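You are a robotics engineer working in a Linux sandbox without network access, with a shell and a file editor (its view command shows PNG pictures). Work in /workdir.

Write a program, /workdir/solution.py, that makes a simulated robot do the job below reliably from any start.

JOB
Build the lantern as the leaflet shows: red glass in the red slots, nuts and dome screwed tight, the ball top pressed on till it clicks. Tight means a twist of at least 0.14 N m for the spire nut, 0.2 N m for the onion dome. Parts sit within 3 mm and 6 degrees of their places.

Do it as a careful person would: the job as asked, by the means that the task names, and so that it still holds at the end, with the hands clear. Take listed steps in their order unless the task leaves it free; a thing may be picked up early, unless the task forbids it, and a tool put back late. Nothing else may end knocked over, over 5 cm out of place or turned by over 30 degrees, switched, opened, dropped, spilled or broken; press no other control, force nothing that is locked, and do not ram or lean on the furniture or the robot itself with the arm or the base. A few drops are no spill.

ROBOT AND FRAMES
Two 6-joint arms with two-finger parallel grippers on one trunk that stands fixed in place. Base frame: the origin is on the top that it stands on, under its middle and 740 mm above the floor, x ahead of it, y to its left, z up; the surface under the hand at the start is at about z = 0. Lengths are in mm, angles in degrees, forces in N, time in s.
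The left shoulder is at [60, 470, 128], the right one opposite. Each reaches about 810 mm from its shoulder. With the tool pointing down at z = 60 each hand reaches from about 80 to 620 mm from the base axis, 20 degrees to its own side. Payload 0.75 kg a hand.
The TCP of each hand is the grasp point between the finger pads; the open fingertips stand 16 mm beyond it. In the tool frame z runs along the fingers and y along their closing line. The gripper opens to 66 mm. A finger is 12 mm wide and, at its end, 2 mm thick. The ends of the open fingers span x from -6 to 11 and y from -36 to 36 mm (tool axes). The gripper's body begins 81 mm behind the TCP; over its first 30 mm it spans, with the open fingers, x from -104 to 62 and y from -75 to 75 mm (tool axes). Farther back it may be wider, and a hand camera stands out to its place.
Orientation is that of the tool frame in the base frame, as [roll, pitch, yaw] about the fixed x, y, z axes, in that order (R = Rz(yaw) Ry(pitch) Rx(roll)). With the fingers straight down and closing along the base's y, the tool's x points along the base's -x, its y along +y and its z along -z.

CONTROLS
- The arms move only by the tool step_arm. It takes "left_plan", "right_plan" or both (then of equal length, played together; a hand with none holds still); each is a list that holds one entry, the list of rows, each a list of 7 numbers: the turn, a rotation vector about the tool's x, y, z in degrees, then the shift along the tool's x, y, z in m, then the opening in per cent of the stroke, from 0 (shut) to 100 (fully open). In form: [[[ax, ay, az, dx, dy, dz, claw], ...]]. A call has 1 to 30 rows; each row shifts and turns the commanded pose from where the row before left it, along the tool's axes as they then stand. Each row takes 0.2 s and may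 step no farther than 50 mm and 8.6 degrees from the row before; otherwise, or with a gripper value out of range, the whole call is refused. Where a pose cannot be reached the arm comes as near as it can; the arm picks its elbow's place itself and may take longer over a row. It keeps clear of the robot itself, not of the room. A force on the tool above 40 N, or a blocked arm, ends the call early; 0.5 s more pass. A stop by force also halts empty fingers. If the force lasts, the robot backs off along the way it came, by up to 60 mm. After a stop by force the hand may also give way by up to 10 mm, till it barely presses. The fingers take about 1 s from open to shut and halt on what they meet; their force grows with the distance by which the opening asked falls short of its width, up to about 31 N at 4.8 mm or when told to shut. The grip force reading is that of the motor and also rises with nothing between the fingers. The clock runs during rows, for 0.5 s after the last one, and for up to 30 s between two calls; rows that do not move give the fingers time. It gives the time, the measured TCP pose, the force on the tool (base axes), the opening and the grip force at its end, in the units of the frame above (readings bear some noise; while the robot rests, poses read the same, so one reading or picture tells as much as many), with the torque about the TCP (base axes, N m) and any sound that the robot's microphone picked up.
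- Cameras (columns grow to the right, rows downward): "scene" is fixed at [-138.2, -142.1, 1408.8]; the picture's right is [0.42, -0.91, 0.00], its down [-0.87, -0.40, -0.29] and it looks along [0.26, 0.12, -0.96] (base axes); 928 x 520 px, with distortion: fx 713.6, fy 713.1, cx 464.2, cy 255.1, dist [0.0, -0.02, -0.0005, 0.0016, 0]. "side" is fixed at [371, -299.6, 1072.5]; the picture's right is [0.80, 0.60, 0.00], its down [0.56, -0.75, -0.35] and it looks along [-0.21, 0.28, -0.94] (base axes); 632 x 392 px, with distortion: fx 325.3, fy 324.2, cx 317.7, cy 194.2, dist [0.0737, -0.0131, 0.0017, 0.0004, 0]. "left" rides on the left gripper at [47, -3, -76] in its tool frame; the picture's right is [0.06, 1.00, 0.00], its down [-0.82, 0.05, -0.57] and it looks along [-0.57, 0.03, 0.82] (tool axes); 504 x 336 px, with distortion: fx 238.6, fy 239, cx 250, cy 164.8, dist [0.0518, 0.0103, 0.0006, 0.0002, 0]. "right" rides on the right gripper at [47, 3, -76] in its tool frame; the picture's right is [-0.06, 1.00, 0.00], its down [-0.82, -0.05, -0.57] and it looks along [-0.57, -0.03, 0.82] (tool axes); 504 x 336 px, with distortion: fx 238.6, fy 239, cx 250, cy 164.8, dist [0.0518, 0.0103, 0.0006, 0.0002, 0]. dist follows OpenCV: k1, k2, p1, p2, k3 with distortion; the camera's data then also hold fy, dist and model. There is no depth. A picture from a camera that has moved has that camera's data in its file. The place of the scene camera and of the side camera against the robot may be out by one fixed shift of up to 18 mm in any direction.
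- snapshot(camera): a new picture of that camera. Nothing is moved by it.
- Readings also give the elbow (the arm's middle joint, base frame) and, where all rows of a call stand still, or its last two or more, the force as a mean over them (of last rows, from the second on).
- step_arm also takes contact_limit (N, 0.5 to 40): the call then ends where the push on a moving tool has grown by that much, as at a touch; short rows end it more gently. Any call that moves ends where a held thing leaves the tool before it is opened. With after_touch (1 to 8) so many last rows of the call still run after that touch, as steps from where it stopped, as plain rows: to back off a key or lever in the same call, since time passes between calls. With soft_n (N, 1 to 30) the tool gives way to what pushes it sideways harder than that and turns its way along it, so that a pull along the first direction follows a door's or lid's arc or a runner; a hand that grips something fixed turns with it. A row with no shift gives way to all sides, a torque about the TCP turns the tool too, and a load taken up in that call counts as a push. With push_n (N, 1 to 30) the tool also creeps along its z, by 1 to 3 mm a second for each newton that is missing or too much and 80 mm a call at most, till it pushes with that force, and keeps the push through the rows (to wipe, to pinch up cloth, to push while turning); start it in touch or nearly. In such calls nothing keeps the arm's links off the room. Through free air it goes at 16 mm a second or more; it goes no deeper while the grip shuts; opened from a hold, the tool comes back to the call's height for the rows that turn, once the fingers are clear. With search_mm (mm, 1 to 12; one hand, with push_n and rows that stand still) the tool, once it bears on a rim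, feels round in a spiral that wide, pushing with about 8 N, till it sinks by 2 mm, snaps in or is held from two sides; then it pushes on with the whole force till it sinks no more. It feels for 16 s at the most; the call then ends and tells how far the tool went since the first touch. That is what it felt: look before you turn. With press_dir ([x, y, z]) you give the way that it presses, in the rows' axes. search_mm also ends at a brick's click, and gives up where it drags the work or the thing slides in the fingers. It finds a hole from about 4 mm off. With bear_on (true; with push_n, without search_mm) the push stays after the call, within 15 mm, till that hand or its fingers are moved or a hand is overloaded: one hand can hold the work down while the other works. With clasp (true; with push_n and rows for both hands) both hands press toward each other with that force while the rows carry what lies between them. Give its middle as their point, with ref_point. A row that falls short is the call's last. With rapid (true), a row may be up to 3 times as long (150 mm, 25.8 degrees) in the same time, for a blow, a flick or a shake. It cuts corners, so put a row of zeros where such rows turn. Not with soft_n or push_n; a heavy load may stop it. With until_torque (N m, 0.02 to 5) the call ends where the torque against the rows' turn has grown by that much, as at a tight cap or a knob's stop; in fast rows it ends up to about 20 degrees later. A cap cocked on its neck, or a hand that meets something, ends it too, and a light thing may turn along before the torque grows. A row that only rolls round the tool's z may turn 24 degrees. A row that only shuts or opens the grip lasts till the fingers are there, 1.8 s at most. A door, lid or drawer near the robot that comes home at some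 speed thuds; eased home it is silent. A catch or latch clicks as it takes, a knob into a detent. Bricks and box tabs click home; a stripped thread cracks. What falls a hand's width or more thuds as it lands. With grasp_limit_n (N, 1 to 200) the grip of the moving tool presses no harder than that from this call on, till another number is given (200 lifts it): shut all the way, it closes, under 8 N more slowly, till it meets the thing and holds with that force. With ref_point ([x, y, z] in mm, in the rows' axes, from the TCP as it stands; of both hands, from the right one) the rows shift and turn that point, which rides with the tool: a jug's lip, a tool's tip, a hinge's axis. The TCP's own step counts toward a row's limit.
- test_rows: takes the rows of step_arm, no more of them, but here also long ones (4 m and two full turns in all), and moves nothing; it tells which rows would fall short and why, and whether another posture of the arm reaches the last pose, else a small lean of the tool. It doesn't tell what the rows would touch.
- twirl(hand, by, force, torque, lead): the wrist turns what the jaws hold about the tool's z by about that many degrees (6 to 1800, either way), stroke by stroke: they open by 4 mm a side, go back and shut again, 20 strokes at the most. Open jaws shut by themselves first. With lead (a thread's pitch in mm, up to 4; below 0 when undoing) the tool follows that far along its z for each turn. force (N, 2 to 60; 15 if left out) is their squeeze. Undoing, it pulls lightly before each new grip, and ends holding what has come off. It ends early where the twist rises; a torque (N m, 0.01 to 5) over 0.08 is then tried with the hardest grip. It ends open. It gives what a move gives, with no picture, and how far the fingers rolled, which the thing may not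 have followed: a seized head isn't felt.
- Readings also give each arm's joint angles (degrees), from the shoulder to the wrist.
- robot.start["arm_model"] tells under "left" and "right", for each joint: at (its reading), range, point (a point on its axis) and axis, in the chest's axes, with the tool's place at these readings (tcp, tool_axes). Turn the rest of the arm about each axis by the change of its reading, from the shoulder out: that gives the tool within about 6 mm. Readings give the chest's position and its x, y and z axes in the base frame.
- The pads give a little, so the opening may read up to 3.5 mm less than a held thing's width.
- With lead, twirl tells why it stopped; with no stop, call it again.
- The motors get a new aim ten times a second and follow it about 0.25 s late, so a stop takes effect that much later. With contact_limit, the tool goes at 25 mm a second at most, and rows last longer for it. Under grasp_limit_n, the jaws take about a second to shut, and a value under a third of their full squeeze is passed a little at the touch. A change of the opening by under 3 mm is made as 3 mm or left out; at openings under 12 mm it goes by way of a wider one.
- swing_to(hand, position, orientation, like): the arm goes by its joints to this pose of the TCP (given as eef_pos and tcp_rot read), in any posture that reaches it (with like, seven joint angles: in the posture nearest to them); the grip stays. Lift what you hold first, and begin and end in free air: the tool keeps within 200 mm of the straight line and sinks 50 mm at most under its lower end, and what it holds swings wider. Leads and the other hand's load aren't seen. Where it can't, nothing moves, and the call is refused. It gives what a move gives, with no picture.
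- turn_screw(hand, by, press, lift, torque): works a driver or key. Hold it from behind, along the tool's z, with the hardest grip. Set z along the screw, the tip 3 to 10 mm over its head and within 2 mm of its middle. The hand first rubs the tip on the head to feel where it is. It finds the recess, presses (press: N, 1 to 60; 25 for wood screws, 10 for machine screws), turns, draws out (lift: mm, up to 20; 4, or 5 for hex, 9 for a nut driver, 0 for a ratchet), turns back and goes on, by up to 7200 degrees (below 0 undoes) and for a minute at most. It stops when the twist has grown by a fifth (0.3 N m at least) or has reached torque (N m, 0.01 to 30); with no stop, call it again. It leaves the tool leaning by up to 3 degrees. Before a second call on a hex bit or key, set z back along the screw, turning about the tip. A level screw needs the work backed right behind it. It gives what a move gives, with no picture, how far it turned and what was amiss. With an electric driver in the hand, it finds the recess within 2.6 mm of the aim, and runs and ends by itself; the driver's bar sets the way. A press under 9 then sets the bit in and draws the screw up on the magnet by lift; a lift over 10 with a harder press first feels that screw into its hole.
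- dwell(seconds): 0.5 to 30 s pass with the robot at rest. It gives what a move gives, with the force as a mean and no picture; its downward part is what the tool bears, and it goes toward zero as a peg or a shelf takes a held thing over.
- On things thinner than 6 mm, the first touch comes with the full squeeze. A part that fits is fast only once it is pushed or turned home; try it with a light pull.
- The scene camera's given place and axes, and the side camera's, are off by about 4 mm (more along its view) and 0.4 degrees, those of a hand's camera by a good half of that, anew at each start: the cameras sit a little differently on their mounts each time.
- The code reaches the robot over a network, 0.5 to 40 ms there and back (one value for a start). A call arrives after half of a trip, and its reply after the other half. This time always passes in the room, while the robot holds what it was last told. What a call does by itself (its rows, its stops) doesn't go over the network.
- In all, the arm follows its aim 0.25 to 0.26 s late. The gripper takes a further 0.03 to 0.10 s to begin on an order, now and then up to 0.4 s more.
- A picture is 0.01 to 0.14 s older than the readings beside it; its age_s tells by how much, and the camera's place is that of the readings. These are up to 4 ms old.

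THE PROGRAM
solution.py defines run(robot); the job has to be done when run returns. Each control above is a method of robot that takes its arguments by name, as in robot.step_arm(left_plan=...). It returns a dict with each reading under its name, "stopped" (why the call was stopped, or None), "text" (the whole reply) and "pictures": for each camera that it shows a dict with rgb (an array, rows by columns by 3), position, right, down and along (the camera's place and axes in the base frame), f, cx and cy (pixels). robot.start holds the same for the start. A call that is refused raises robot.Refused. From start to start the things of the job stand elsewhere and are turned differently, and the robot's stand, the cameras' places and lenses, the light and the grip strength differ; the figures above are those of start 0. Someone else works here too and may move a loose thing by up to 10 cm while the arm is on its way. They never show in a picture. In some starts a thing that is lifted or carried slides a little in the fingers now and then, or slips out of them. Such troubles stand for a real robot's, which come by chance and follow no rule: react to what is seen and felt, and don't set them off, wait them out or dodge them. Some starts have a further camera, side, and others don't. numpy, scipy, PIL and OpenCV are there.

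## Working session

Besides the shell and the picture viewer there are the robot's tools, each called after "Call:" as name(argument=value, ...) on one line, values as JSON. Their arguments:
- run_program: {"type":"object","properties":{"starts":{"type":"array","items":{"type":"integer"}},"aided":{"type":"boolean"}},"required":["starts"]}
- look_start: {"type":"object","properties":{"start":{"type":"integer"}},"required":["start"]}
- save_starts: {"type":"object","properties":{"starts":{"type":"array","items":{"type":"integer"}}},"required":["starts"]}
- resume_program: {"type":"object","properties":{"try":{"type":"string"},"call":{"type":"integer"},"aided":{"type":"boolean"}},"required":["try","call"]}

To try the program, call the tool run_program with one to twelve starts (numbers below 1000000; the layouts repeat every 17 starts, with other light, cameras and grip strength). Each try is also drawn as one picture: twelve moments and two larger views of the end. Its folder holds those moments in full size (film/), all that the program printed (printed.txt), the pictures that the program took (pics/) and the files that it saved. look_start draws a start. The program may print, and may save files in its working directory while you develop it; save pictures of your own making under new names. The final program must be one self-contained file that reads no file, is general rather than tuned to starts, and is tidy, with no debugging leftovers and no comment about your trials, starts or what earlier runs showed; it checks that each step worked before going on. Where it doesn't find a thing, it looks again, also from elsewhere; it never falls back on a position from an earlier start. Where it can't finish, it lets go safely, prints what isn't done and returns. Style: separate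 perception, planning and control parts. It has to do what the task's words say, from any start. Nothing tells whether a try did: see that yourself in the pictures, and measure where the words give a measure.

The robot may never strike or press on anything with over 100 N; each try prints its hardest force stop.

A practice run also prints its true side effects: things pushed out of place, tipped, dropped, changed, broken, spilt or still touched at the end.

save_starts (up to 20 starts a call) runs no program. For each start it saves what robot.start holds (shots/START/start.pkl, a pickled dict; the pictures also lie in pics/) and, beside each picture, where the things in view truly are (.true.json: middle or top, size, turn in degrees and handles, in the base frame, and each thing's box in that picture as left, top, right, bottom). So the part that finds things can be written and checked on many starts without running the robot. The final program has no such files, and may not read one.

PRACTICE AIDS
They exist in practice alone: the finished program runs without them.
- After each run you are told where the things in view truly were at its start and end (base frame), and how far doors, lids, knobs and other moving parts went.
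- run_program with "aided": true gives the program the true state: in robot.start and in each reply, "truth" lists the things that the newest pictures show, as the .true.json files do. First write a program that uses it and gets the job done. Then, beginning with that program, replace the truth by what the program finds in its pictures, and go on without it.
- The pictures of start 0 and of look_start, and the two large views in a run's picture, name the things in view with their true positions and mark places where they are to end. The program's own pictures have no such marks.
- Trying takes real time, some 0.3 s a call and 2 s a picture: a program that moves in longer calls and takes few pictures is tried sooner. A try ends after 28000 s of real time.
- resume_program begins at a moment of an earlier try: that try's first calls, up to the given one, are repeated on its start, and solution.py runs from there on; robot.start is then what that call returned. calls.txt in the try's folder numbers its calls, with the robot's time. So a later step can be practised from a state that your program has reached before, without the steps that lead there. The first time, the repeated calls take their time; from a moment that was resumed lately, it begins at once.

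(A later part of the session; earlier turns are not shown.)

```bash
cd /workdir; cat src/f_planner.py
```

```text
# ======================================================================================
# Planning
# ======================================================================================

JOINT_LOW = np.array([-140, -45, 19, -110, 10, -171])
JOINT_HIGH = np.array([140, 79, 150, 110, 122, 171])
BODY_MARGIN, FINGER_MARGIN = 7.0, 1.5
PARKED = np.array([0, -8, 78, 0, 110, 0.0])
DOWN = np.array([0, 0, -1.0])
HOVER = 45.0


def pointing(direction, tilt, roll):
    """The tool pointing down, tilted towards a heading and rolled."""
    return turn(2, direction) @ turn(1, 180 - tilt) @ turn(2, roll)


def hand_blocks(opening):
    """The solids of a hand in the tool frame, each with the margin that it has to keep."""
    fingers = [(block, np.array([0, side * opening / 2, 0]), FINGER_MARGIN if block.weight else 4.0)
               for side, shape in FINGERS.items() for block in shape.solids]
    return fingers + [(block, np.zeros(3), BODY_MARGIN) for block in HAND_BODY.solids]


class Space:
    """The room that one hand, with this opening and with what it holds, has among the things.

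    hands are those that count, if not both as they stand; with a sweep, they are free to go down by that much.
    """

    def __init__(self, world, hand, opening, without=(), hands=None, sweep=0.0):
        self.world, self.hand = world, hand
        blocks = hand_blocks(opening)
        load = [t for t in world.present(without) if hand in lineage(t)]
        for thing in load:
            shape = thing.kind.shape
            blocks.append((box(*zip(shape.low, shape.high)).moved(world.relative(thing, hand)), np.zeros(3), 2.0))
        self.planes = np.vstack([np.c_[b.planes[:, :3], b.planes[:, 3] - b.planes[:, :3] @ at - margin] for b, at, margin in blocks])
        self.first_plane = np.cumsum([0] + [len(b.planes) for b, _, _ in blocks])[:-1]
        self.corners = np.vstack([b.corners + at for b, at, _ in blocks])
        self.margins = np.concatenate([[margin if margin > FINGER_MARGIN else -9] * len(b.corners) for b, _, margin in blocks])
        clouds = [carry(world.pose(t), t.kind.shape.cloud) for t in world.present([*without, *load])]
        clouds += [carry(T, shape.cloud) for shape, T in world.fixtures]
        self.floor = 0.0 if load else world.floor()
        for other in world.hands.values() if hands is None else hands:
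            if other is not hand:
                elbow, wrist, tool = other.kinematics.frames(other.q)
                parts = [carry(tool, HAND_BODY.cloud)]
                parts += [carry(tool, shape.cloud + (0, side * other.width / 2, 0)) for side, shape in FINGERS.items()]
                parts += [np.linspace(elbow[:3, 3], wrist[:3, 3], 12) + 45 * d for d in np.vstack([np.eye(3), -np.eye(3)])]
                clouds += [np.vstack(parts)[::2] + depth * DOWN for depth in np.linspace(0, sweep, 1 + int(sweep / 25))]
        self.cloud = np.vstack(clouds).astype(np.float32)

    def joints(self, T):
        q = self.hand.kinematics.joints(T)
        if q is not None:
            reading = q - self.world.joint_errors(self.hand, q)
            clear_of_wall = self.hand.kinematics.elbow_back(q)[1] > self.world.right_wall + 45
            if clear_of_wall and np.all((reading > JOINT_LOW) & (reading < JOINT_HIGH)):
                return q
        return None

    def room(self, T, enough=30.0):
        """The spare clearance with the tool at T, up to enough; negative where it collides or can't reach."""
        q = self.joints(T)
        if q is None:
            return -np.inf
        elbow, wrist = [frame[:3, 3] for frame in self.hand.kinematics.frames(q)[:2]]
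        corners = carry(T, self.corners)
        spare = min(enough, np.min(corners[:, 2] - self.margins) - self.floor,
                    corners[:, 1].min() - self.world.right_wall - 5, self.world.far_wall - 5 - corners[:, 0].max())
        if spare < 0 or corners[:, 2].min() < -0.5:
            return min(spare, -1.0)
        reach = enough + BODY_MARGIN
        near = self.cloud[self.cloud[:, 2] > corners[:, 2].min() - reach]
        local = (near - T[:3, 3]) @ T[:3, :3]
        local = local[np.all((local > self.corners.min(axis=0) - reach) & (local < self.corners.max(axis=0) + reach), axis=1)]
        if len(local):
            spare = min(spare, np.maximum.reduceat(self.planes[:, :3] @ local.T + self.planes[:, 3:], self.first_plane).min())
        high = near[near[:, 2] > min(wrist[2], elbow[2]) - 50 - enough] - wrist
        if len(high):
            along = np.clip(high @ unit(elbow - wrist), 0, np.linalg.norm(elbow - wrist))
            spare = min(spare, np.linalg.norm(high - np.outer(along, unit(elbow - wrist)), axis=1).min() - 48)
        return spare

    def clear(self, a, b, spare):
        """Whether the straight way between two sets of joints keeps this clearance."""
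        count = 2 + int(np.max(np.abs(b - a) * (9, 9, 8, 4, 4, 2)) / 14)
        shares = np.linspace(0, 1, count)[1:]
        return all(self.room(self.hand.kinematics.forward(a + share * (b - a)), spare + 1) >= spare
                   for share in sorted(shares, key=lambda s: abs(s - 0.5)))

    def exits(self, q, spare):
        """Joints higher up that are reached from q on a clear way; the tool leans or draws in where it is short of reach."""
        T = self.hand.kinematics.forward(q)
        inward = unit((self.hand.kinematics.shoulder - T[:3, 3]) * (1, 1, 0))
        here = self.room(T)
        need = min(spare, here - 1.5) if np.isfinite(here) else -np.inf
        found = [(q, need)]
        for height in (25, 50, 90, 140, 200):
            for lean, pull in ((0, 0), (7, 0), (14, 0), (0, 40), (22, 0), (22, 40), (0, 100), (22, 100), (22, 170)):
                rotation = from_twist(np.r_[0, 0, 0, lean * np.cross(inward, DOWN)])[:3, :3] @ T[:3, :3]
                option = self.joints(pose(T[:3, 3] + pull * inward - height * DOWN, rotation))
                if option is not None and self.clear(q, option, need):
                    found.append((option, spare))
                    break
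        return found

    def path(self, start, goal):
        """A list of joints from start to goal along which the hand stays clear, or None."""
        middle = np.array([(start[0] + goal[0]) / 2, 0, 85, 0, 95, (start[5] + goal[5]) / 2])
        if self.clear(start, goal, 20):
            return [start, goal]
        for spare in (25.0, 15.0, 6.0, 1.0):
            ways = [([start, a, *via, b, goal], min(need1, need2) if not via and min(need1, need2) > spare - 6 else spare)
                    for (a, need1), (b, need2) in itertools.product(self.exits(start, spare), self.exits(goal, spare))
                    for via in ([], [middle])]
            for points, need in sorted(ways, key=lambda way: sum(effort(a, b) for a, b in zip(way[0], way[0][1:]))):
                if all(self.clear(a, b, need) for a, b in zip(points[1:], points[2:-1])):
                    return [start] + [b for a, b in zip(points, points[1:]) if b is not a]
        return None


def effort(a, b):
    """About how many seconds the way between two sets of joints takes."""
    return np.max(np.abs(b - a) / (22, 25, 25, 40, 40, 40))


def strain(q):
    """A penalty for joints near the ends of their ranges."""
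    return np.sum(np.maximum(1 - np.minimum(q - JOINT_LOW, JOINT_HIGH - q) / (10, 10, 14, 15, 15, 12), 0) ** 2)


def viewpoint(space, point, distance, slant, unlike=(), without=(), roll=None):
    """A tool pose from which the camera sees a point from this distance, about slant degrees off the vertical.

    Directions that differ from those from the points in unlike are preferred. With a roll, the point is in the middle.
    """
    world, hand = space.world, space.hand
    sights = [(-0.35, 0)] if roll is not None else [(-0.33, 0), (-0.25, -0.5), (-0.25, 0.5)]
    rolls = [roll] if roll is not None else [hand.q[5], *range(-150, 151, 50)]
    leans = [(0, 0), *itertools.product(range(0, 360, 45), (15, 30, 45))]
    outward, options = heading(point - hand.kinematics.shoulder), []
    for (direction, tilt), angle, sight in itertools.product(leans, rolls, sights):
        T = pointing(outward + direction, tilt, angle + direction)
        ray = T[:3, :3] @ unit(np.array([*sight, 1]))
        T[:3, 3] = point - distance * ray - T[:3, :3] @ hand.camera.rest[:3, 3]
        q = space.joints(T) if carry(T, space.corners)[:, 2].min() > max(space.floor + 6, OVER_SHORT_PARTS) else None
        if q is not None:
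            similar = sum(max(0, 1 - angle_between(ray, point - other) / 45) for other in unlike)
            options.append((effort(hand.q, q) / 2 + 2 * strain(q) + abs(angle_between(ray, DOWN) - slant) / 12 + 4 * similar, T))
    others = world.solids(without=without, but=hand)
    probes = point + np.vstack([np.zeros(3), 12 * np.eye(3), -12 * np.eye(3)[:2]])
    best, least = None, np.inf
    for cost, T in sorted(options, key=lambda option: option[0])[:200]:
        if cost < least and space.room(T, 16) >= 15:
            back = inverse(T @ hand.camera.rest)
            cost += 12 * covered([(shape, back @ at) for shape, at in others], carry(back, probes), 0.95).mean()
            best, least = (T, cost) if cost < least else (best, least)
    return best


class Place:
    """Where a part can sit: at a pose on a host, or on the table if that is None.

    entry is the height over it at which the part starts to be guided, and stop that from which it has to be screwed or
    pressed home. A part that can't come from straight above comes from aside, which is a shift in the host's axes.
    A place in the air has a holder: the hand that holds the part there, in the posture that it then has.
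    """

    def __init__(self, host, rest, entry=0.0, aside=(0, 0, 0), stop=0.0, holder=None):
        self.host, self.rest, self.entry, self.aside, self.stop = host, rest, entry, np.array(aside, float), stop
        self.holder = holder

    def pose(self, world):
        return world.pose(self.host) @ self.rest

    def same_as(self, other):
        return self.host is other.host and np.allclose(self.rest, other.rest)

    def way(self, world):
        """The shifts from the seat by which a part leaves it."""
        aside, up = world.pose(self.host)[:3, :3] @ self.aside, -DOWN
        if self.aside.any():
            return [(self.entry + 8) * up, aside + (self.entry + 10) * up, 2 * aside + (self.entry + 35) * up]
        return [(self.entry + 25) * up]


def is_upright(T):
    return T[2, 2] > 0.8


def approach_cost(space, T, shifts):
    """The cost of coming to a tool pose by way of its shifted copies, and the joints there."""
    ends = [space.joints(pose(shift) @ T) for shift in [np.zeros(3), *shifts]]
    spare = -1 if any(q is None for q in ends) else 8
    for shift in [np.zeros(3), *shifts, 0.15 * shifts[0], 0.4 * shifts[0]]:
        spare = min(spare, space.room(pose(shift) @ T, 8)) if spare >= 0 else spare
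    if spare < 0:
        return np.inf, None
    return 4 * np.mean([strain(q) for q in ends]) + 3 * (1 - spare / 8) ** 2 + abs(ends[0][5]) / 300, ends[0]


class Move:
    """A way to carry a part to a place: the hand and its grip, the tool's pose on the part, and the part's on the host."""

    def __init__(self, cost, hand=None, grip=None, hold=None, place=None, seat=None):
        self.cost, self.hand, self.grip, self.hold, self.place, self.seat = cost, hand, grip, hold, place, seat


def grip_choices(kind, start, goal, seat):
    """The tilts with which a part may be held, each with the lean that the part may be left with, and a cost."""
    screwed = kind in (NUT, DOME) and goal.host is not None
    if not is_upright(seat):
        choices = [(tilt, 0, ((tilt - 90) / 25) ** 2) for tilt in (90, 82, 98, 72, 108, 60, 120)]
    elif not is_upright(start):
        leans = (2, 6, 12, 18) if kind is NUT else (0, 0)
        choices = [] if screwed else [(tilt, lean, (lean / 12) ** 2) for tilt, lean in zip((42, 46, 52, 58), leans)]
    else:
        choices = [(tilt, 0, (tilt / 25) ** 2) for tilt in ((0,) if screwed else (0, 10, 20, 28, 36, 44))]
    return [(sign * tilt, sign * lean, cost + 0.4 * (sign < 0 and is_upright(start)))
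            for tilt, lean, cost in choices for sign in ((1, -1) if tilt else (1,))]


def plan_move(world, part, start, source, goal):
    """The best way to bring a part from the pose start, at the place source (if any), to the place goal.

    A part that is to be laid down may be taken askew; it turns between the pads.
    """
    kind, grip, seat, best = part.kind, part.kind.grip, goal.pose(world), Move(np.inf)
    yaws1, yaws2 = [grip.yaws if is_upright(T) else (0, 180) for T in (start, seat)]
    slants = [(0, 0)] if is_upright(seat) else list(itertools.product((0, -9, 9), (0, -12, 12, -24, 24)))
    way_out, way_in = source.way(world) if source else [-HOVER * DOWN], goal.way(world)
    holders = [source.holder] if source and source.holder else []
    for hand in world.hands.values():
        if any(holder.side == hand.side for holder in holders):
            continue
        taking, leaving = Space(world, hand, grip.opening, [part], holders), Space(world, hand, grip.release, [part], [])
        for (tilt, lean, cost), (roll, skew) in itertools.product(grip_choices(kind, start, goal, seat), slants):
            cost += 0.6 * (np.abs(hand.q - PARKED).max() < 12) + abs(roll) / 30 + abs(skew) / 4
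            if cost >= best.cost:
                continue
            leaning = pose((0, 0, grip.width / 2 * np.sin(abs(lean) * RAD))) @ turn(1, lean)
            holds = {yaw + roll: grip.pose(yaw + roll, tilt) @ turn(2, skew) for yaw in yaws1}
            picks = [(yaw, *approach_cost(taking, start @ hold, way_out)) for yaw, hold in holds.items()]
            picks = [pick for pick in picks if pick[1] < np.inf]
            puts = [(yaw, *approach_cost(leaving, seat @ turn(2, yaw) @ leaning @ grip.pose(0, tilt), way_in))
                    for yaw in yaws2 if picks]
            for (yaw1, cost1, q1), (yaw2, cost2, q2) in itertools.product(picks, puts):
                if cost2 < np.inf and (yaw2 - yaw1) % (kind.period or 1) == 0:
                    total = cost + cost1 + cost2 + (effort(hand.q, q1) + effort(q1, q2)) / 6
                    if total < best.cost:
                        best = Move(total, hand, grip, holds[yaw1], goal, goal.rest @ turn(2, yaw2) @ leaning @ turn(2, -yaw1))
    return best


def plan_fetch(world, part, hand):
    """The best way for a hand to pick up a fallen long part and hold it upright between the arms."""
    start, picks = world.pose(part), []
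    for rank, grip in enumerate(part.kind.low_grips):
        taking = Space(world, hand, grip.opening, [part], [])
        for yaw, tilt in itertools.product(grip.yaws, (90, -90, 75, -75, 60, -60, 105, -105)):
            hold = grip.pose(yaw, tilt)
            tips = carry(start @ hold, taking.corners[taking.corners[:, 2] == FINGERTIP])[:, 2]
            slant, short = angle_between((start @ hold)[:3, 2], DOWN), max(0.1 - tips.min(), 0)
            if slant < 50 and (short < 1 or np.ptp(tips) < 5.5):
                hold = inverse(start) @ lifted(start @ hold, short)
                cost = approach_cost(taking, start @ hold, [-HOVER * DOWN])[0] + (short > 1) * np.ptp(tips) / 2
                picks.append((cost + (slant / 30) ** 2 + ((abs(tilt) - 90) / 25) ** 2 + rank / 4, grip, hold))
    for cost, grip, hold in sorted((pick for pick in picks if pick[0] < np.inf), key=lambda pick: pick[0])[:6]:
        space, offers = Space(world, hand, grip.release, [part], []), []
        for x, y, z, yaw in itertools.product((170, 230, 290), (-60, 0, 60), (150, 200), range(0, 360, 20)):
            seat = planar(x, y, yaw, z)
            q = space.joints(seat @ hold)
            if q is not None and space.room(seat @ hold, 25) >= 25:
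                offers.append((4 * strain(q) + (abs(y) + z - 150) / 100 + abs(x - 230) / 200, seat, q))
        if offers:
            extra, seat, q = min(offers, key=lambda offer: offer[0])
            holder = copy.copy(hand)
            holder.q, holder.width = q, grip.width
            return Move(cost + extra, hand, grip, hold, Place(None, seat, holder=holder), seat)
    return Move(np.inf)


def free_spots(world, part, goal, count):
    """Places on the table with room round them, near a part and its goal; every other one is well within both arms' reach."""
    clouds = [carry(world.pose(t), t.kind.shape.cloud) for t in world.present([part])]
    clouds += [carry(T, shape.cloud) for shape, T in world.fixtures]
    spots = np.array(list(itertools.product(range(110, 520, 15), range(-440, 440, 15))), float)
    room = cKDTree(np.vstack(clouds)[:, :2]).query(spots)[0] - part.kind.shape.high[0]
    near, far = np.sort([np.linalg.norm(spots - h.kinematics.shoulder[:2], axis=1) for h in world.hands.values()], axis=0)
    costs = (sum(np.linalg.norm(spots - T[:2, 3], axis=1) for T in (world.pose(part), goal.pose(world))) / 400
             + np.maximum(70 - room, 0) / 20 + np.where(room < 20, np.inf, 0))
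    places = []
    while len(places) < count and costs.min() < np.inf:
        spot = spots[np.argmin(costs + (np.maximum(far - 520, 0) / 15 if len(places) % 2 else np.abs(near - 360) / 150))]
        places.append(Place(None, planar(*spot)))
        costs[np.linalg.norm(spots - spot, axis=1) < 60] = np.inf
    return places


def lying_at(world, kind, spot):
    """Places for a part to lie at a spot, across the way to the nearer arm, from where it is easily stood up."""
    toward = min((hand.kinematics.shoulder - spot.rest[:3, 3] for hand in world.hands.values()), key=np.linalg.norm)
    return [Place(None, spot.rest @ turn(2, heading(toward) + angle) @ resting_poses(kind)[1][0]) for angle in (75, -75)]


def cheapest_route(world, part, start, source, routes):
    """The cost of the cheapest of some routes, which are lists of places, and its first move."""
    least, best = np.inf, Move(np.inf)
    for route in routes:
        moves, total, T, last = [], 2.0 * len(route), start, source
        for place in route:
            if total + len(route) - len(moves) < least:
                moves.append(plan_move(world, part, T, last, place))
                total, T, last = total + moves[-1].cost, place.pose(world), place
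        if len(moves) == len(route) and total < least:
            least, best = total, moves[0]
    return least, best


def plan_route(world, part, goal, stations):
    """The first move of the best way to bring a part to its goal: directly, or with new grips at stations or in the air."""
    start, routes = world.pose(part), [[goal]] + [[station, goal] for station in stations]
    options = []
    if not is_upright(start) and not part.kind.is_long:
        routes += [[place, station, goal] for station in stations for place in lying_at(world, part.kind, station)]
    if is_upright(start) or not part.kind.is_long:
        options.append(cheapest_route(world, part, start, part.place, routes))
    if part.kind.is_long and part.place is None and not any(cost < np.inf for cost, _ in options):
        for fetch in (plan_fetch(world, part, hand) for hand in world.hands.values()):
            if fetch.hand:
                options.append((fetch.cost + cheapest_route(world, part, fetch.seat, fetch.place, routes)[0], fetch))
    return min([(np.inf, None)] + options, key=lambda option: option[0])[1]
```

```bash
cd /workdir; cat src/g_control.py
```

```text
# ======================================================================================
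# Control
# ======================================================================================

class Failure(Exception):
    """A step didn't work."""


class DeadEnd(Exception):
    """A step can't work, however often it is tried."""


class NoRoute(DeadEnd):
    """The planner knows no way to bring a part to a place."""


class Arm:
    """Moves one hand to true poses, by way of the estimate of its errors."""

    ROW_SHIFT, ROW_TURN = 42.0, 8.0
    TRIM_GAIN, TRIM_LIMIT = np.array([0.7, 0.7, 0.5, 0.3, 0.3, 0.6]), np.array([8, 8, 10, 1.5, 1.5, 2])
    DROOP, FRICTION = np.array([0, 0.3, 0.34, 0, 0.08, 0]), np.array([0.11, 0.55, 0.42, 0.24, 0.2, 0.14])

    def __init__(self, robot, world, side):
        self.robot, self.world, self.side = robot, world, side
        self.hand = world.hands[side]
        self.kinematics = self.hand.kinematics
        self.opening, self.sounds = FULL_OPENING, ""
        self.command, self.reply = self.hand.reading, robot.start
        self.goal, self.sense, self.trim = self.hand.q, np.zeros(6), np.zeros(6)

    @property
    def tool(self):
        return self.world.pose(self.hand)

    @property
    def twist(self):
        """The torque against a clockwise turn of the upright tool."""
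        return self.reply[self.side + "_wrist_torque"][2]

    @property
    def lag(self):
        """How far the tool is above where it was sent."""
        return self.hand.reading[2, 3] - self.kinematics.forward(self.goal)[2, 3]

    def note(self, reply):
        self.reply = reply
        self.sounds += str(reply.get("heard", ""))
        for hand in self.world.hands.values():
            hand.read(reply)
        return reply

    def resync(self):
        """Makes the pose that the arm is at its commanded one."""
        self.command, self.goal = self.hand.reading, self.hand.q
        angles = Rotation.from_matrix(self.command[:3, :3]).as_euler("xyz", degrees=True)
        try:
            self.note(self.robot.swing_to(hand=self.side, position=self.command[:3, 3].tolist(), orientation=angles.tolist()))
        except self.robot.Refused as refusal:
            print(f"The {self.side} arm can't be reset here: {refusal}")

    def aim(self, T):
        """The joints, as the motors read them, that put the tool truly at T."""
        q = self.kinematics.joints(T)
        if q is None:
            raise Failure(f"a pose is out of the {self.side} arm's reach")
        return q - self.world.joint_errors(self.hand, q)

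    def send(self, poses, **options):
        """Commands one pose a row; tells whether the arm got to the last. Rows are rounded as the robot rounds them."""
        for first in range(0, len(poses), 30):
            rows = []
            for T in poses[first:first + 30]:
                twist = to_twist(inverse(self.command) @ T)
                shift, rotation = twist[:3].round(1), twist[3:].round(2)
                self.command = self.command @ from_twist(np.r_[shift, rotation])
                rows.append([*rotation.tolist(), *(shift / 1000).tolist(), 100 * self.opening / FULL_OPENING])
            reply = self.note(self.robot.step_arm(**{self.side + "_plan": [rows]}, **options))
            if reply["stopped"]:
                print(f"The {self.side} arm stopped: {reply['stopped']}")
                self.resync()
                return False
        return True

    def play(self, commands, **options):
        """Runs through commanded poses, in as many rows as it takes."""
        poses = [self.command]
        for command in commands:
            twist = to_twist(inverse(poses[-1]) @ command)
            count = 1 + int(max(np.linalg.norm(twist[:3]) / 49, np.linalg.norm(twist[3:]) / 8.5))
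            poses += [poses[-1] @ from_twist(twist * k / count) for k in range(1, count + 1)]
        return self.send(poses[1:], **options)

    def led(self, way):
        """Commanded poses for a list of joints; each joint is led by as much as weight and friction hold it back."""
        commands = []
        for q in way:
            self.sense = np.clip(self.sense + (q - self.goal) / 0.15, -1, 1)
            self.goal = q
            lead = self.sense * self.FRICTION - self.DROOP
            load = self.kinematics.sag(q)[0]
            lead[1] += 0.55 * abs(load) * self.sense[1] - 1.35 * load
            commands.append(self.kinematics.forward(np.clip(q + lead, JOINT_LOW - 3, JOINT_HIGH + 3)))
        return commands

    def relax(self):
        """Starts the next move from where the arm is, so that it no longer presses on anything."""
        self.goal, self.trim = self.hand.q, np.zeros(6)

    def follow(self, path, still=0):
        """Goes along straight lines between sets of true joints."""
        way = [self.hand.q]
        for q in path[1:]:
            start, goal = way[-1], self.aim(self.kinematics.forward(q))
            poses = [self.kinematics.forward(start + share * (goal - start)) for share in np.linspace(0, 1, 9)]
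            steps = np.array([to_twist(inverse(a) @ b) for a, b in zip(poses, poses[1:])])
            count = 1 + int(8 * max(np.linalg.norm(steps[:, :3], axis=1).max() / self.ROW_SHIFT,
                                    np.linalg.norm(steps[:, 3:], axis=1).max() / self.ROW_TURN))
            way += [start + (goal - start) * k / count for k in range(1, count + 1)]
        if len(way) > 1:
            way.insert(-1, 0.25 * way[-2] + 0.75 * way[-1])
            self.relax()
            commands = self.led(way[1:])
            if not self.play(commands + commands[-1:] * still):
                raise Failure(f"the {self.side} arm was stopped on its way")

    def travel(self, T, opening=None, still=1):
        """Goes to a pose on a way that is clear of everything."""
        wide = max(self.opening, opening or 0)
        space = Space(self.world, self.hand, self.hand.width if self.world.children(self.hand) else wide)
        goal = space.joints(T)
        path = None if goal is None else space.path(self.kinematics.joints(self.tool), goal)
        if path is None:
            raise Failure(f"the {self.side} arm has no clear way")
        self.opening = opening or self.opening
        if effort(path[0], goal) > 0.5:
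            self.world.change_posture(self.hand)
        self.follow(path, still)

    def shift(self, shifts, speed=60.0):
        """Goes straight through poses that are shifted from the present one, as far as the arm reaches."""
        start, space, points = self.tool, Space(self.world, self.hand, self.hand.width), [np.zeros(3)]
        for shift in shifts:
            points += list(np.linspace(points[-1], shift, 2 + int(np.linalg.norm(shift - points[-1]) / speed / 0.2))[1:])
        poses = list(itertools.takewhile(lambda T: space.joints(T) is not None, (pose(p) @ start for p in points[1:])))
        self.relax()
        return not poses or self.play(self.led([self.aim(T) for T in poses]))

    def rise(self, height):
        return self.shift([-height * DOWN])

    def error(self, T, point):
        """How far a point that rides on the tool, and the tool's turn, are from where the pose T has them."""
        tool = self.tool
        return np.r_[carry(tool, point) - carry(T, point), to_twist(pose(rotation=tool[:3, :3] @ T[:3, :3].T))[3:]]

    def lower(self, T, point, speed=30.0, **options):
        """Goes straight to T, trimmed about a point on the tool by what earlier moves fell short of."""
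        centre, start = carry(T, point), self.kinematics.forward(self.goal)
        goal = self.kinematics.forward(self.aim(pose(centre) @ from_twist(self.trim) @ pose(-centre) @ T))
        twist = to_twist(inverse(start) @ goal)
        count = 1 + int(np.linalg.norm(twist[:3]) / speed / 0.2)
        way = [self.kinematics.joints(start @ from_twist(twist * k / count)) for k in range(1, count + 1)]
        return self.play(self.led(way), **options)

    def settle(self, T, point, heights, tolerance=(np.inf, np.inf, np.inf)):
        """Comes down over T through these heights, trimming away the error of the point at each.

        It goes on in a few small steps till the errors sideways, in height and in yaw are within the tolerance.
        Tells whether the way down was free.
        """
        for k, height in enumerate([*heights, *(heights[-1] - 0.4 * np.arange(1, 5))]):
            lag = self.lag
            if not self.lower(lifted(T, height), point):
                raise Failure(f"the {self.side} arm was stopped on its way down")
            error = self.error(lifted(T, max(height, heights[-1])), point)
            trace("settle", height, error, self.trim)
            if error[2] > 8 and self.lag > lag + 2.5:
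                return False
            if k >= len(heights) - 1 and np.all(np.abs([np.hypot(*error[:2]), error[2], error[5]]) < tolerance):
                break
            self.trim = np.clip(self.trim - error * self.TRIM_GAIN, -self.TRIM_LIMIT, self.TRIM_LIMIT)
        return True

    def grip(self, opening, **options):
        self.opening = opening
        self.play([self.command] * (1 if opening else 2), **options)
        return self.hand.width

    def release(self, grip):
        """Stops pressing and opens just enough to be clear of a part."""
        self.relax()
        self.opening = min(max(grip.release, 0 if self.opening else self.hand.width + 8), FULL_OPENING)
        self.play(self.led([self.goal] * 3))

    def push(self, force):
        """Pushes along the fingers for two seconds."""
        if self.send([self.command] * 10, push_n=force):
            self.resync()

    def roll(self, angle):
        """Turns the wrist's last joint to this angle."""
        change = angle - self.kinematics.joints(self.command)[5]
        self.goal = np.r_[self.goal[:5], angle]
        steps = np.linspace(0, change, 2 + int(abs(change) / 23.5))[1:]
        if not self.send([self.command @ turn(2, step) for step in steps]):
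            raise Failure(f"the {self.side} wrist was stopped")

    def view(self):
        return View(self.world.hands.values(), self.hand, self.robot.snapshot(camera=self.side)["pictures"][self.side])
```

```bash
cd /workdir; cat src/h_lookout.py
```

```text
# ======================================================================================
# Skills: looking
# ======================================================================================

SCAN = [(70, 370, 270, 15, 0), (68, 320, 300, -10, 0), (62, 255, 265, -20, 0), (10, 220, 265, -15, 0),
        (12, 330, 300, -8, 0), (12, 370, 270, 20, 0), (42, 380, 270, 10, 0), (60, 365, 255, 10, 150)]
LEAST_MATCH, LEAST_LIKENESS = 0.26, 1.08


class Lookout:
    """Finds things with the hand cameras and keeps the world up to date."""

    def __init__(self, robot):
        self.world = World(robot.start)
        self.arms = [Arm(robot, self.world, side) for side in ("left", "right")]
        for arm in self.arms:
            arm.resync()

    def park(self, arm):
        if np.abs(arm.hand.q - PARKED).max() > 12:
            arm.travel(arm.kinematics.forward(PARKED), still=0)

    def use(self, arm):
        """Gets the other arm out of this one's way, unless that holds something."""
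        for other in self.arms:
            if other is not arm and not self.world.children(other.hand):
                self.park(other)
        return arm

    def observe(self, view, thing, *spreads, mover=None):
        """Fits a thing to a view and tells how well it matches, or 0; where it does, the world is updated.

        The spreads are covariances of moves that it, or the mover that it stands on, may have made; the likelier ones first.
        """
        best, merit, moved = None, -np.inf, None
        lever = adjoint(self.world.relative(mover or thing, thing))
        for spread in spreads or [np.zeros((6, 6))]:
            fit = self.world.fit(view, thing, lever @ spread @ lever.T)
            if fit and fit.cost < 30 and fit.match - 0.004 * fit.cost > merit + 0.05 + 2 / fit.count:
                best, merit, moved = fit, fit.match - 0.004 * fit.cost, spread
        trace_fit(self.world, view, thing, best, [s is moved for s in spreads])
        if best is None or best.match < LEAST_MATCH:
            return 0.0
        self.world.loosen(mover or thing, moved)
        self.world.absorb(view, thing, best)
        return best.match

    @staticmethod
    def go(arm, T):
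        """Brings an empty hand to a pose; tells whether it got there."""
        try:
            arm.travel(T, FULL_OPENING)
        except Failure as failure:
            print(f"Trouble: {failure}.")
            return False
        return True

    def look_from(self, arm, T):
        """A list with the view from a tool pose, or an empty one where the arm doesn't get there."""
        return [arm.view()] if T is not None and self.go(arm, T) else []

    def scan(self, swing=0.0):
        """Pictures of the whole table from high above."""
        views = []
        for arm in self.arms:
            if self.world.children(arm.hand):
                continue
            self.use(arm)
            foot, inward = arm.kinematics.shoulder * (1, 1, 0), -np.sign(arm.kinematics.shoulder[1])
            for direction, radius, height, tilt, roll in SCAN:
                direction, roll = inward * (direction + swing), inward * (roll + swing)
                views += self.look_from(arm, pose(foot + polar(radius, direction, height)) @ pointing(direction, tilt, roll))
        return views

    def eyes(self, views):
        return [self.world.pose(view.hand.camera, view)[:3, 3] for view in views]

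    def close_views(self, point, distance, slants, without=()):
        """Pictures of a point from several sides."""
        views = []
        nearest = sorted(self.arms, key=lambda a: np.linalg.norm(a.kinematics.shoulder - point) + 80 * self.is_parked(a))
        arm = self.use(next(a for a in nearest if not self.world.children(a.hand)))
        space = Space(self.world, arm.hand, FULL_OPENING)
        for slant in slants:
            options = (viewpoint(space, point, distance * k, slant, self.eyes(views), without) for k in (1, 1.3, 1.7, 2.2))
            views += self.look_from(arm, next((T for T in options if T is not None), None))
        return views

    def post_watcher(self, holder, point, sweep, unlike):
        """Brings the other arm to where it sees a point under the holder from the side; returns it, or None."""
        arm = next(arm for arm in self.arms if arm is not holder)
        space = Space(self.world, arm.hand, FULL_OPENING, sweep=sweep)
        for distance in (175, 215, 270, 340):
            T = viewpoint(space, point, distance, 52, unlike, self.world.children(holder.hand))
            if T is not None and self.go(arm, T):
                return arm
        return None

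    @staticmethod
    def is_parked(arm):
        return np.abs(arm.hand.q - PARKED).max() < 12

    def find_base(self, base, views):
        """Finds the base in single views, as the arms' errors are not known yet."""
        candidates = [(score, view, T) for view in views
                      for score, T in Survey(self.world, [view], TABLE_AREA, 5).candidates(BASE, BASE.shape, 2)]
        rough, fits = np.diag([5, 5, 8, 2, 2, 3]) ** 2, []
        for score, view, T in sorted(candidates, key=lambda c: -c[0])[:12]:
            self.world.put(base, None, T, np.zeros(6))
            fit = locate(view.picture, BASE.shape, self.world.relative(base, view.hand.camera, view), rough,
                         self.world.in_view(view, [base]))
            trace("base candidate", score, T[:2, 3], fit and fit.match, fit and fit.count)
            if fit and fit.match > LEAST_MATCH:
                fits.append((fit.match * min(fit.count, 500) ** 0.3, view, T, fit))
        base.lost = True
        if fits:
            _, view, T, fit = max(fits, key=lambda f: f[0])
            self.world.put(base, None, T, level_spread(T, 25, 5, lean=0.05))
            self.world.absorb(view, base, fit)
        return not base.lost

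    def find_surroundings(self, leaflet, views):
        """Notes the leaflet and the walls, which the arms have to keep clear of."""
        leaflet.lost = True
        score, T = Survey(self.world, views, TABLE_AREA, 5).candidates(LEAFLET, LEAFLET.shape)[0]
        trace("leaflet", score, T[:2, 3], heading(T[:, 0]))
        if score > 0.3:
            self.world.put(leaflet, None, T, np.zeros(6))

    def calibrate(self, arm, base):
        """Learns a hand's errors from pictures of the base at many angles."""
        self.use(arm)
        views, way = [], 1 if arm.hand.q[5] < 0 else -1
        for roll, distance, slant in ((0, 260, 15), (-55, 220, 35), (-110, 230, 10), (-160, 220, 30),
                                      (-30, 200, 45), (50, 230, 5), (110, 210, 40), (160, 230, 15)):
            centre = carry(self.world.pose(base), (0, 0, 45))
            space = Space(self.world, arm.hand, FULL_OPENING)
            T = viewpoint(space, centre, distance, slant, self.eyes(views), [base], way * roll)
            views += [view for view in self.look_from(arm, T) if self.observe(view, base)]
        return views

    def find_first(self, base, leaflet):
        """Finds the base and calibrates both hands on it; returns the views from above and those of the base."""
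        for swing in (0, 8, -8):
            base.lost = True
            views = self.scan(swing)
            if self.find_base(base, views):
                self.find_surroundings(leaflet, views)
                close = [self.calibrate(arm, base) for arm in self.arms[::-1]]
                if min(map(len, close)) >= 4:
                    close = sum(close, [])
                    self.resolve_sixth_turn(base, close[::3])
                    self.find_surroundings(leaflet, views + close)
                    return views, close
        raise DeadEnd("can't make out the base")

    def resolve_sixth_turn(self, thing, views):
        gain = sixth_turn_gain(self.world, views, thing)
        trace("sixth turn gain", thing.kind.name, gain)
        if gain > 0:
            T = self.world.pose(thing) @ turn(2, 60)
            self.world.put(thing, None, T, level_spread(T, 2, 1, lean=0.05))
            for view in views:
                self.observe(view, thing)

    def settle_on(self, thing, T, views):
        """Puts a found thing into the world and fits it to the views that show it best; without a match it stays lost."""
        big, shape = is_big(thing.kind.shape), self.world.assembly(thing)
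        known = thing.rest[:2, 3].any() and self.world.children(thing)
        if known:
            change = heading(T[:, 0]) - heading(thing.rest[:, 0])
            T = T @ turn(2, wrap(change, 60 if thing.kind is BASE else 180) - change)
        self.world.put(thing, None, T, level_spread(T, 4 if big else 2, 2 if big else 10))
        shown = [view for view in views if overlap(self.world, view, shape, T, [thing, *self.world.children(thing)])]
        shown.sort(key=lambda view: np.linalg.norm(self.world.relative(thing, view.hand.camera, view)[:3, 3]))
        seen = [view for view in shown[:4] if self.observe(view, thing)]
        thing.lost = not seen
        if seen and thing.kind.period == 120 and not known:
            self.resolve_sixth_turn(thing, seen)

    def discover_big(self, things, views, area):
        """Finds lost big things, the plainest first, so that no two are taken for one."""
        things = list(things)
        while things:
            survey = Survey(self.world, views, area, 4)
            score, T, thing = max(((*survey.candidates(t.kind, t.kind.shape)[0], t) for t in things), key=lambda c: c[0])
            trace("big", thing.kind.name, score, T[:2, 3])
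            if score > 0.55:
                self.settle_on(thing, T, views)
            things.remove(thing)

    def identify(self, point, things, views):
        """Which of some lost small things the views show near a point, if any; it is put into the world."""
        options, survey = [], Survey(self.world, views, (point[:2] - 85, point[:2] + 85), 1.0)
        for kind in {SOCKET, CANDLE, NUT, DOME, BALL, *(thing.kind for thing in things)}:
            for _, T in survey.candidates(kind, kind.shape, around=point):
                if any((overlap(self.world, view, kind.shape, T) or 0) > 0.5 for view in views):
                    options.append((*likeness(self.world, views, kind, T), kind))
        trace("identify", point, [(k.name, round(s, 2), round(T[2, 2])) for s, T, k in sorted(options, key=lambda o: -o[0])[:3]])
        score, T, kind = max(options, key=lambda option: option[0], default=(0, None, None))
        thing = next((thing for thing in things if thing.kind is kind), None)
        if thing and score > LEAST_LIKENESS:
            self.world.put(thing, None, T, level_spread(T, 1, 4))
            for view in views:
                self.observe(view, thing)
            return thing
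        return None

    def discover_small(self, things, views, area):
        """Looks closely at the patches that may be lost small things; returns those at which none was found."""
        patches, empty = [patch for patch in Survey(self.world, views, area, 2.5).patches() if patch[0] > 0.25], []
        trace("patches", [(round(float(s), 2), *p[:2].round()) for s, p in patches])
        while patches and any(thing.lost for thing in things):
            here = min(self.arms, key=self.is_parked).tool[:3, 3]
            patches.sort(key=lambda patch: np.linalg.norm(patch[1] - here) if patch[0] > 0.8 else 2000 / patch[0])
            score, point = patches.pop(0)
            close = self.close_views(point, 165, (20, 42))
            if not close or not self.identify(point, [thing for thing in things if thing.lost], close):
                empty.append(point)
        return empty

    def discover_long(self, thing, views, area):
        """Looks closely at what may be a lost long part, however it lies or leans."""
        world, kind, foot = self.world, thing.kind, thing.rest[:3, 3]
        for score, T in Hunt(world, views, kind, area).candidates()[:2]:
            trace("hunt", kind.name, score, carry(T, kind.shape.centre), T[:3, 2])
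            if score < 0.04 * np.prod(np.sort(kind.shape.high - kind.shape.low)[1:]):
                continue
            middle = carry(T, kind.shape.centre)
            close = self.close_views(middle, 190, (5, 35, 35))
            for score, T in Hunt(world, close, kind, (middle[:2] - 70, middle[:2] + 70)).candidates()[:1] if close else ():
                world.put(thing, None, right_way_up(kind, T, foot), (1.5, 1.5, 1.5, 2, 2, 3 * (kind is PANEL)))
                match = np.mean([self.observe(view, thing) for view in close])
                shares = [overlap(world, view, kind.shape, world.pose(thing), [thing]) for view in close]
                trace_hunt(world, thing, score, match, shares)
                if match > 0.42 and min((share for share in shares if share is not None), default=1) > 0.5:
                    flat = laid_flat(kind, world.pose(thing))
                    if flat is not None:
                        world.put(thing, None, flat, level_spread(flat, 1, 1))
                    return
                world.lose(thing)
                thing.rest = pose(foot)

    def lost(self):
        return [thing for thing in self.world.things if thing.lost and thing.kind is not LEAFLET]

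    def review(self, views):
        """Fits the big things on the table to new views; one that isn't where they should show it is lost."""
        for thing in self.world.present():
            if thing.parent is None and is_big(thing.kind.shape) and thing.kind is not LEAFLET:
                moves = [level_spread(self.world.pose(thing), shift, yaw, 0, 0) for shift, yaw in ((0.3, 0.2), (5, 3))]
                shown = itertools.islice((view for view in views if self.world.shows(view, thing)), 4)
                matches = [self.observe(view, thing, *moves) for view in shown]
                if len(matches) > 1 and not any(matches) and thing.kind is not BASE:
                    self.world.lose(thing)

    def discover(self, views, area=TABLE_AREA):
        """Finds what it can of the lost things in some views; returns spots that are worth another look."""
        area = within_walls(self.world, area)
        self.review(views)
        self.discover_big([thing for thing in self.lost() if is_big(thing.kind.shape)], views, area)
        for thing in self.lost():
            if thing.kind.is_long:
                self.discover_long(thing, views, area)
        small = [thing for thing in self.lost() if not is_big(thing.kind.shape) and not thing.kind.is_long]
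        return self.discover_small(small, views, area) if small else []

    def find(self, places=()):
        """Finds all lost things: round the places where they were last seen, else anywhere on the table."""
        last_seen, others = list(places), []
        for swing in (8, -8, 0):
            for point in (last_seen + others)[:3]:
                if self.lost():
                    self.discover(self.close_views(point * (1, 1, 0), 300, (10, 25, 25)), (point[:2] - 300, point[:2] + 300))
            if not self.lost():
                return
            others = self.discover(self.scan(swing))
        if self.lost():
            raise DeadEnd("can't find: " + ", ".join(thing.kind.name for thing in self.lost()))

    def views_of(self, shape, T, without=()):
        return self.close_views(carry(T, shape.centre), 150 + shape.radius, (20, 35), without)

    def confirm(self, thing, views=None):
        """Whether pictures from nearby, these or new ones, show a thing where it is believed to be."""
        T = self.world.pose(thing)
        views = self.views_of(thing.kind.shape, T, [thing, *self.world.children(thing)]) if views is None else views
        return np.mean([self.observe(view, thing, level_spread(T, 1, 1)) for view in views] or 0) > 0.45
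```

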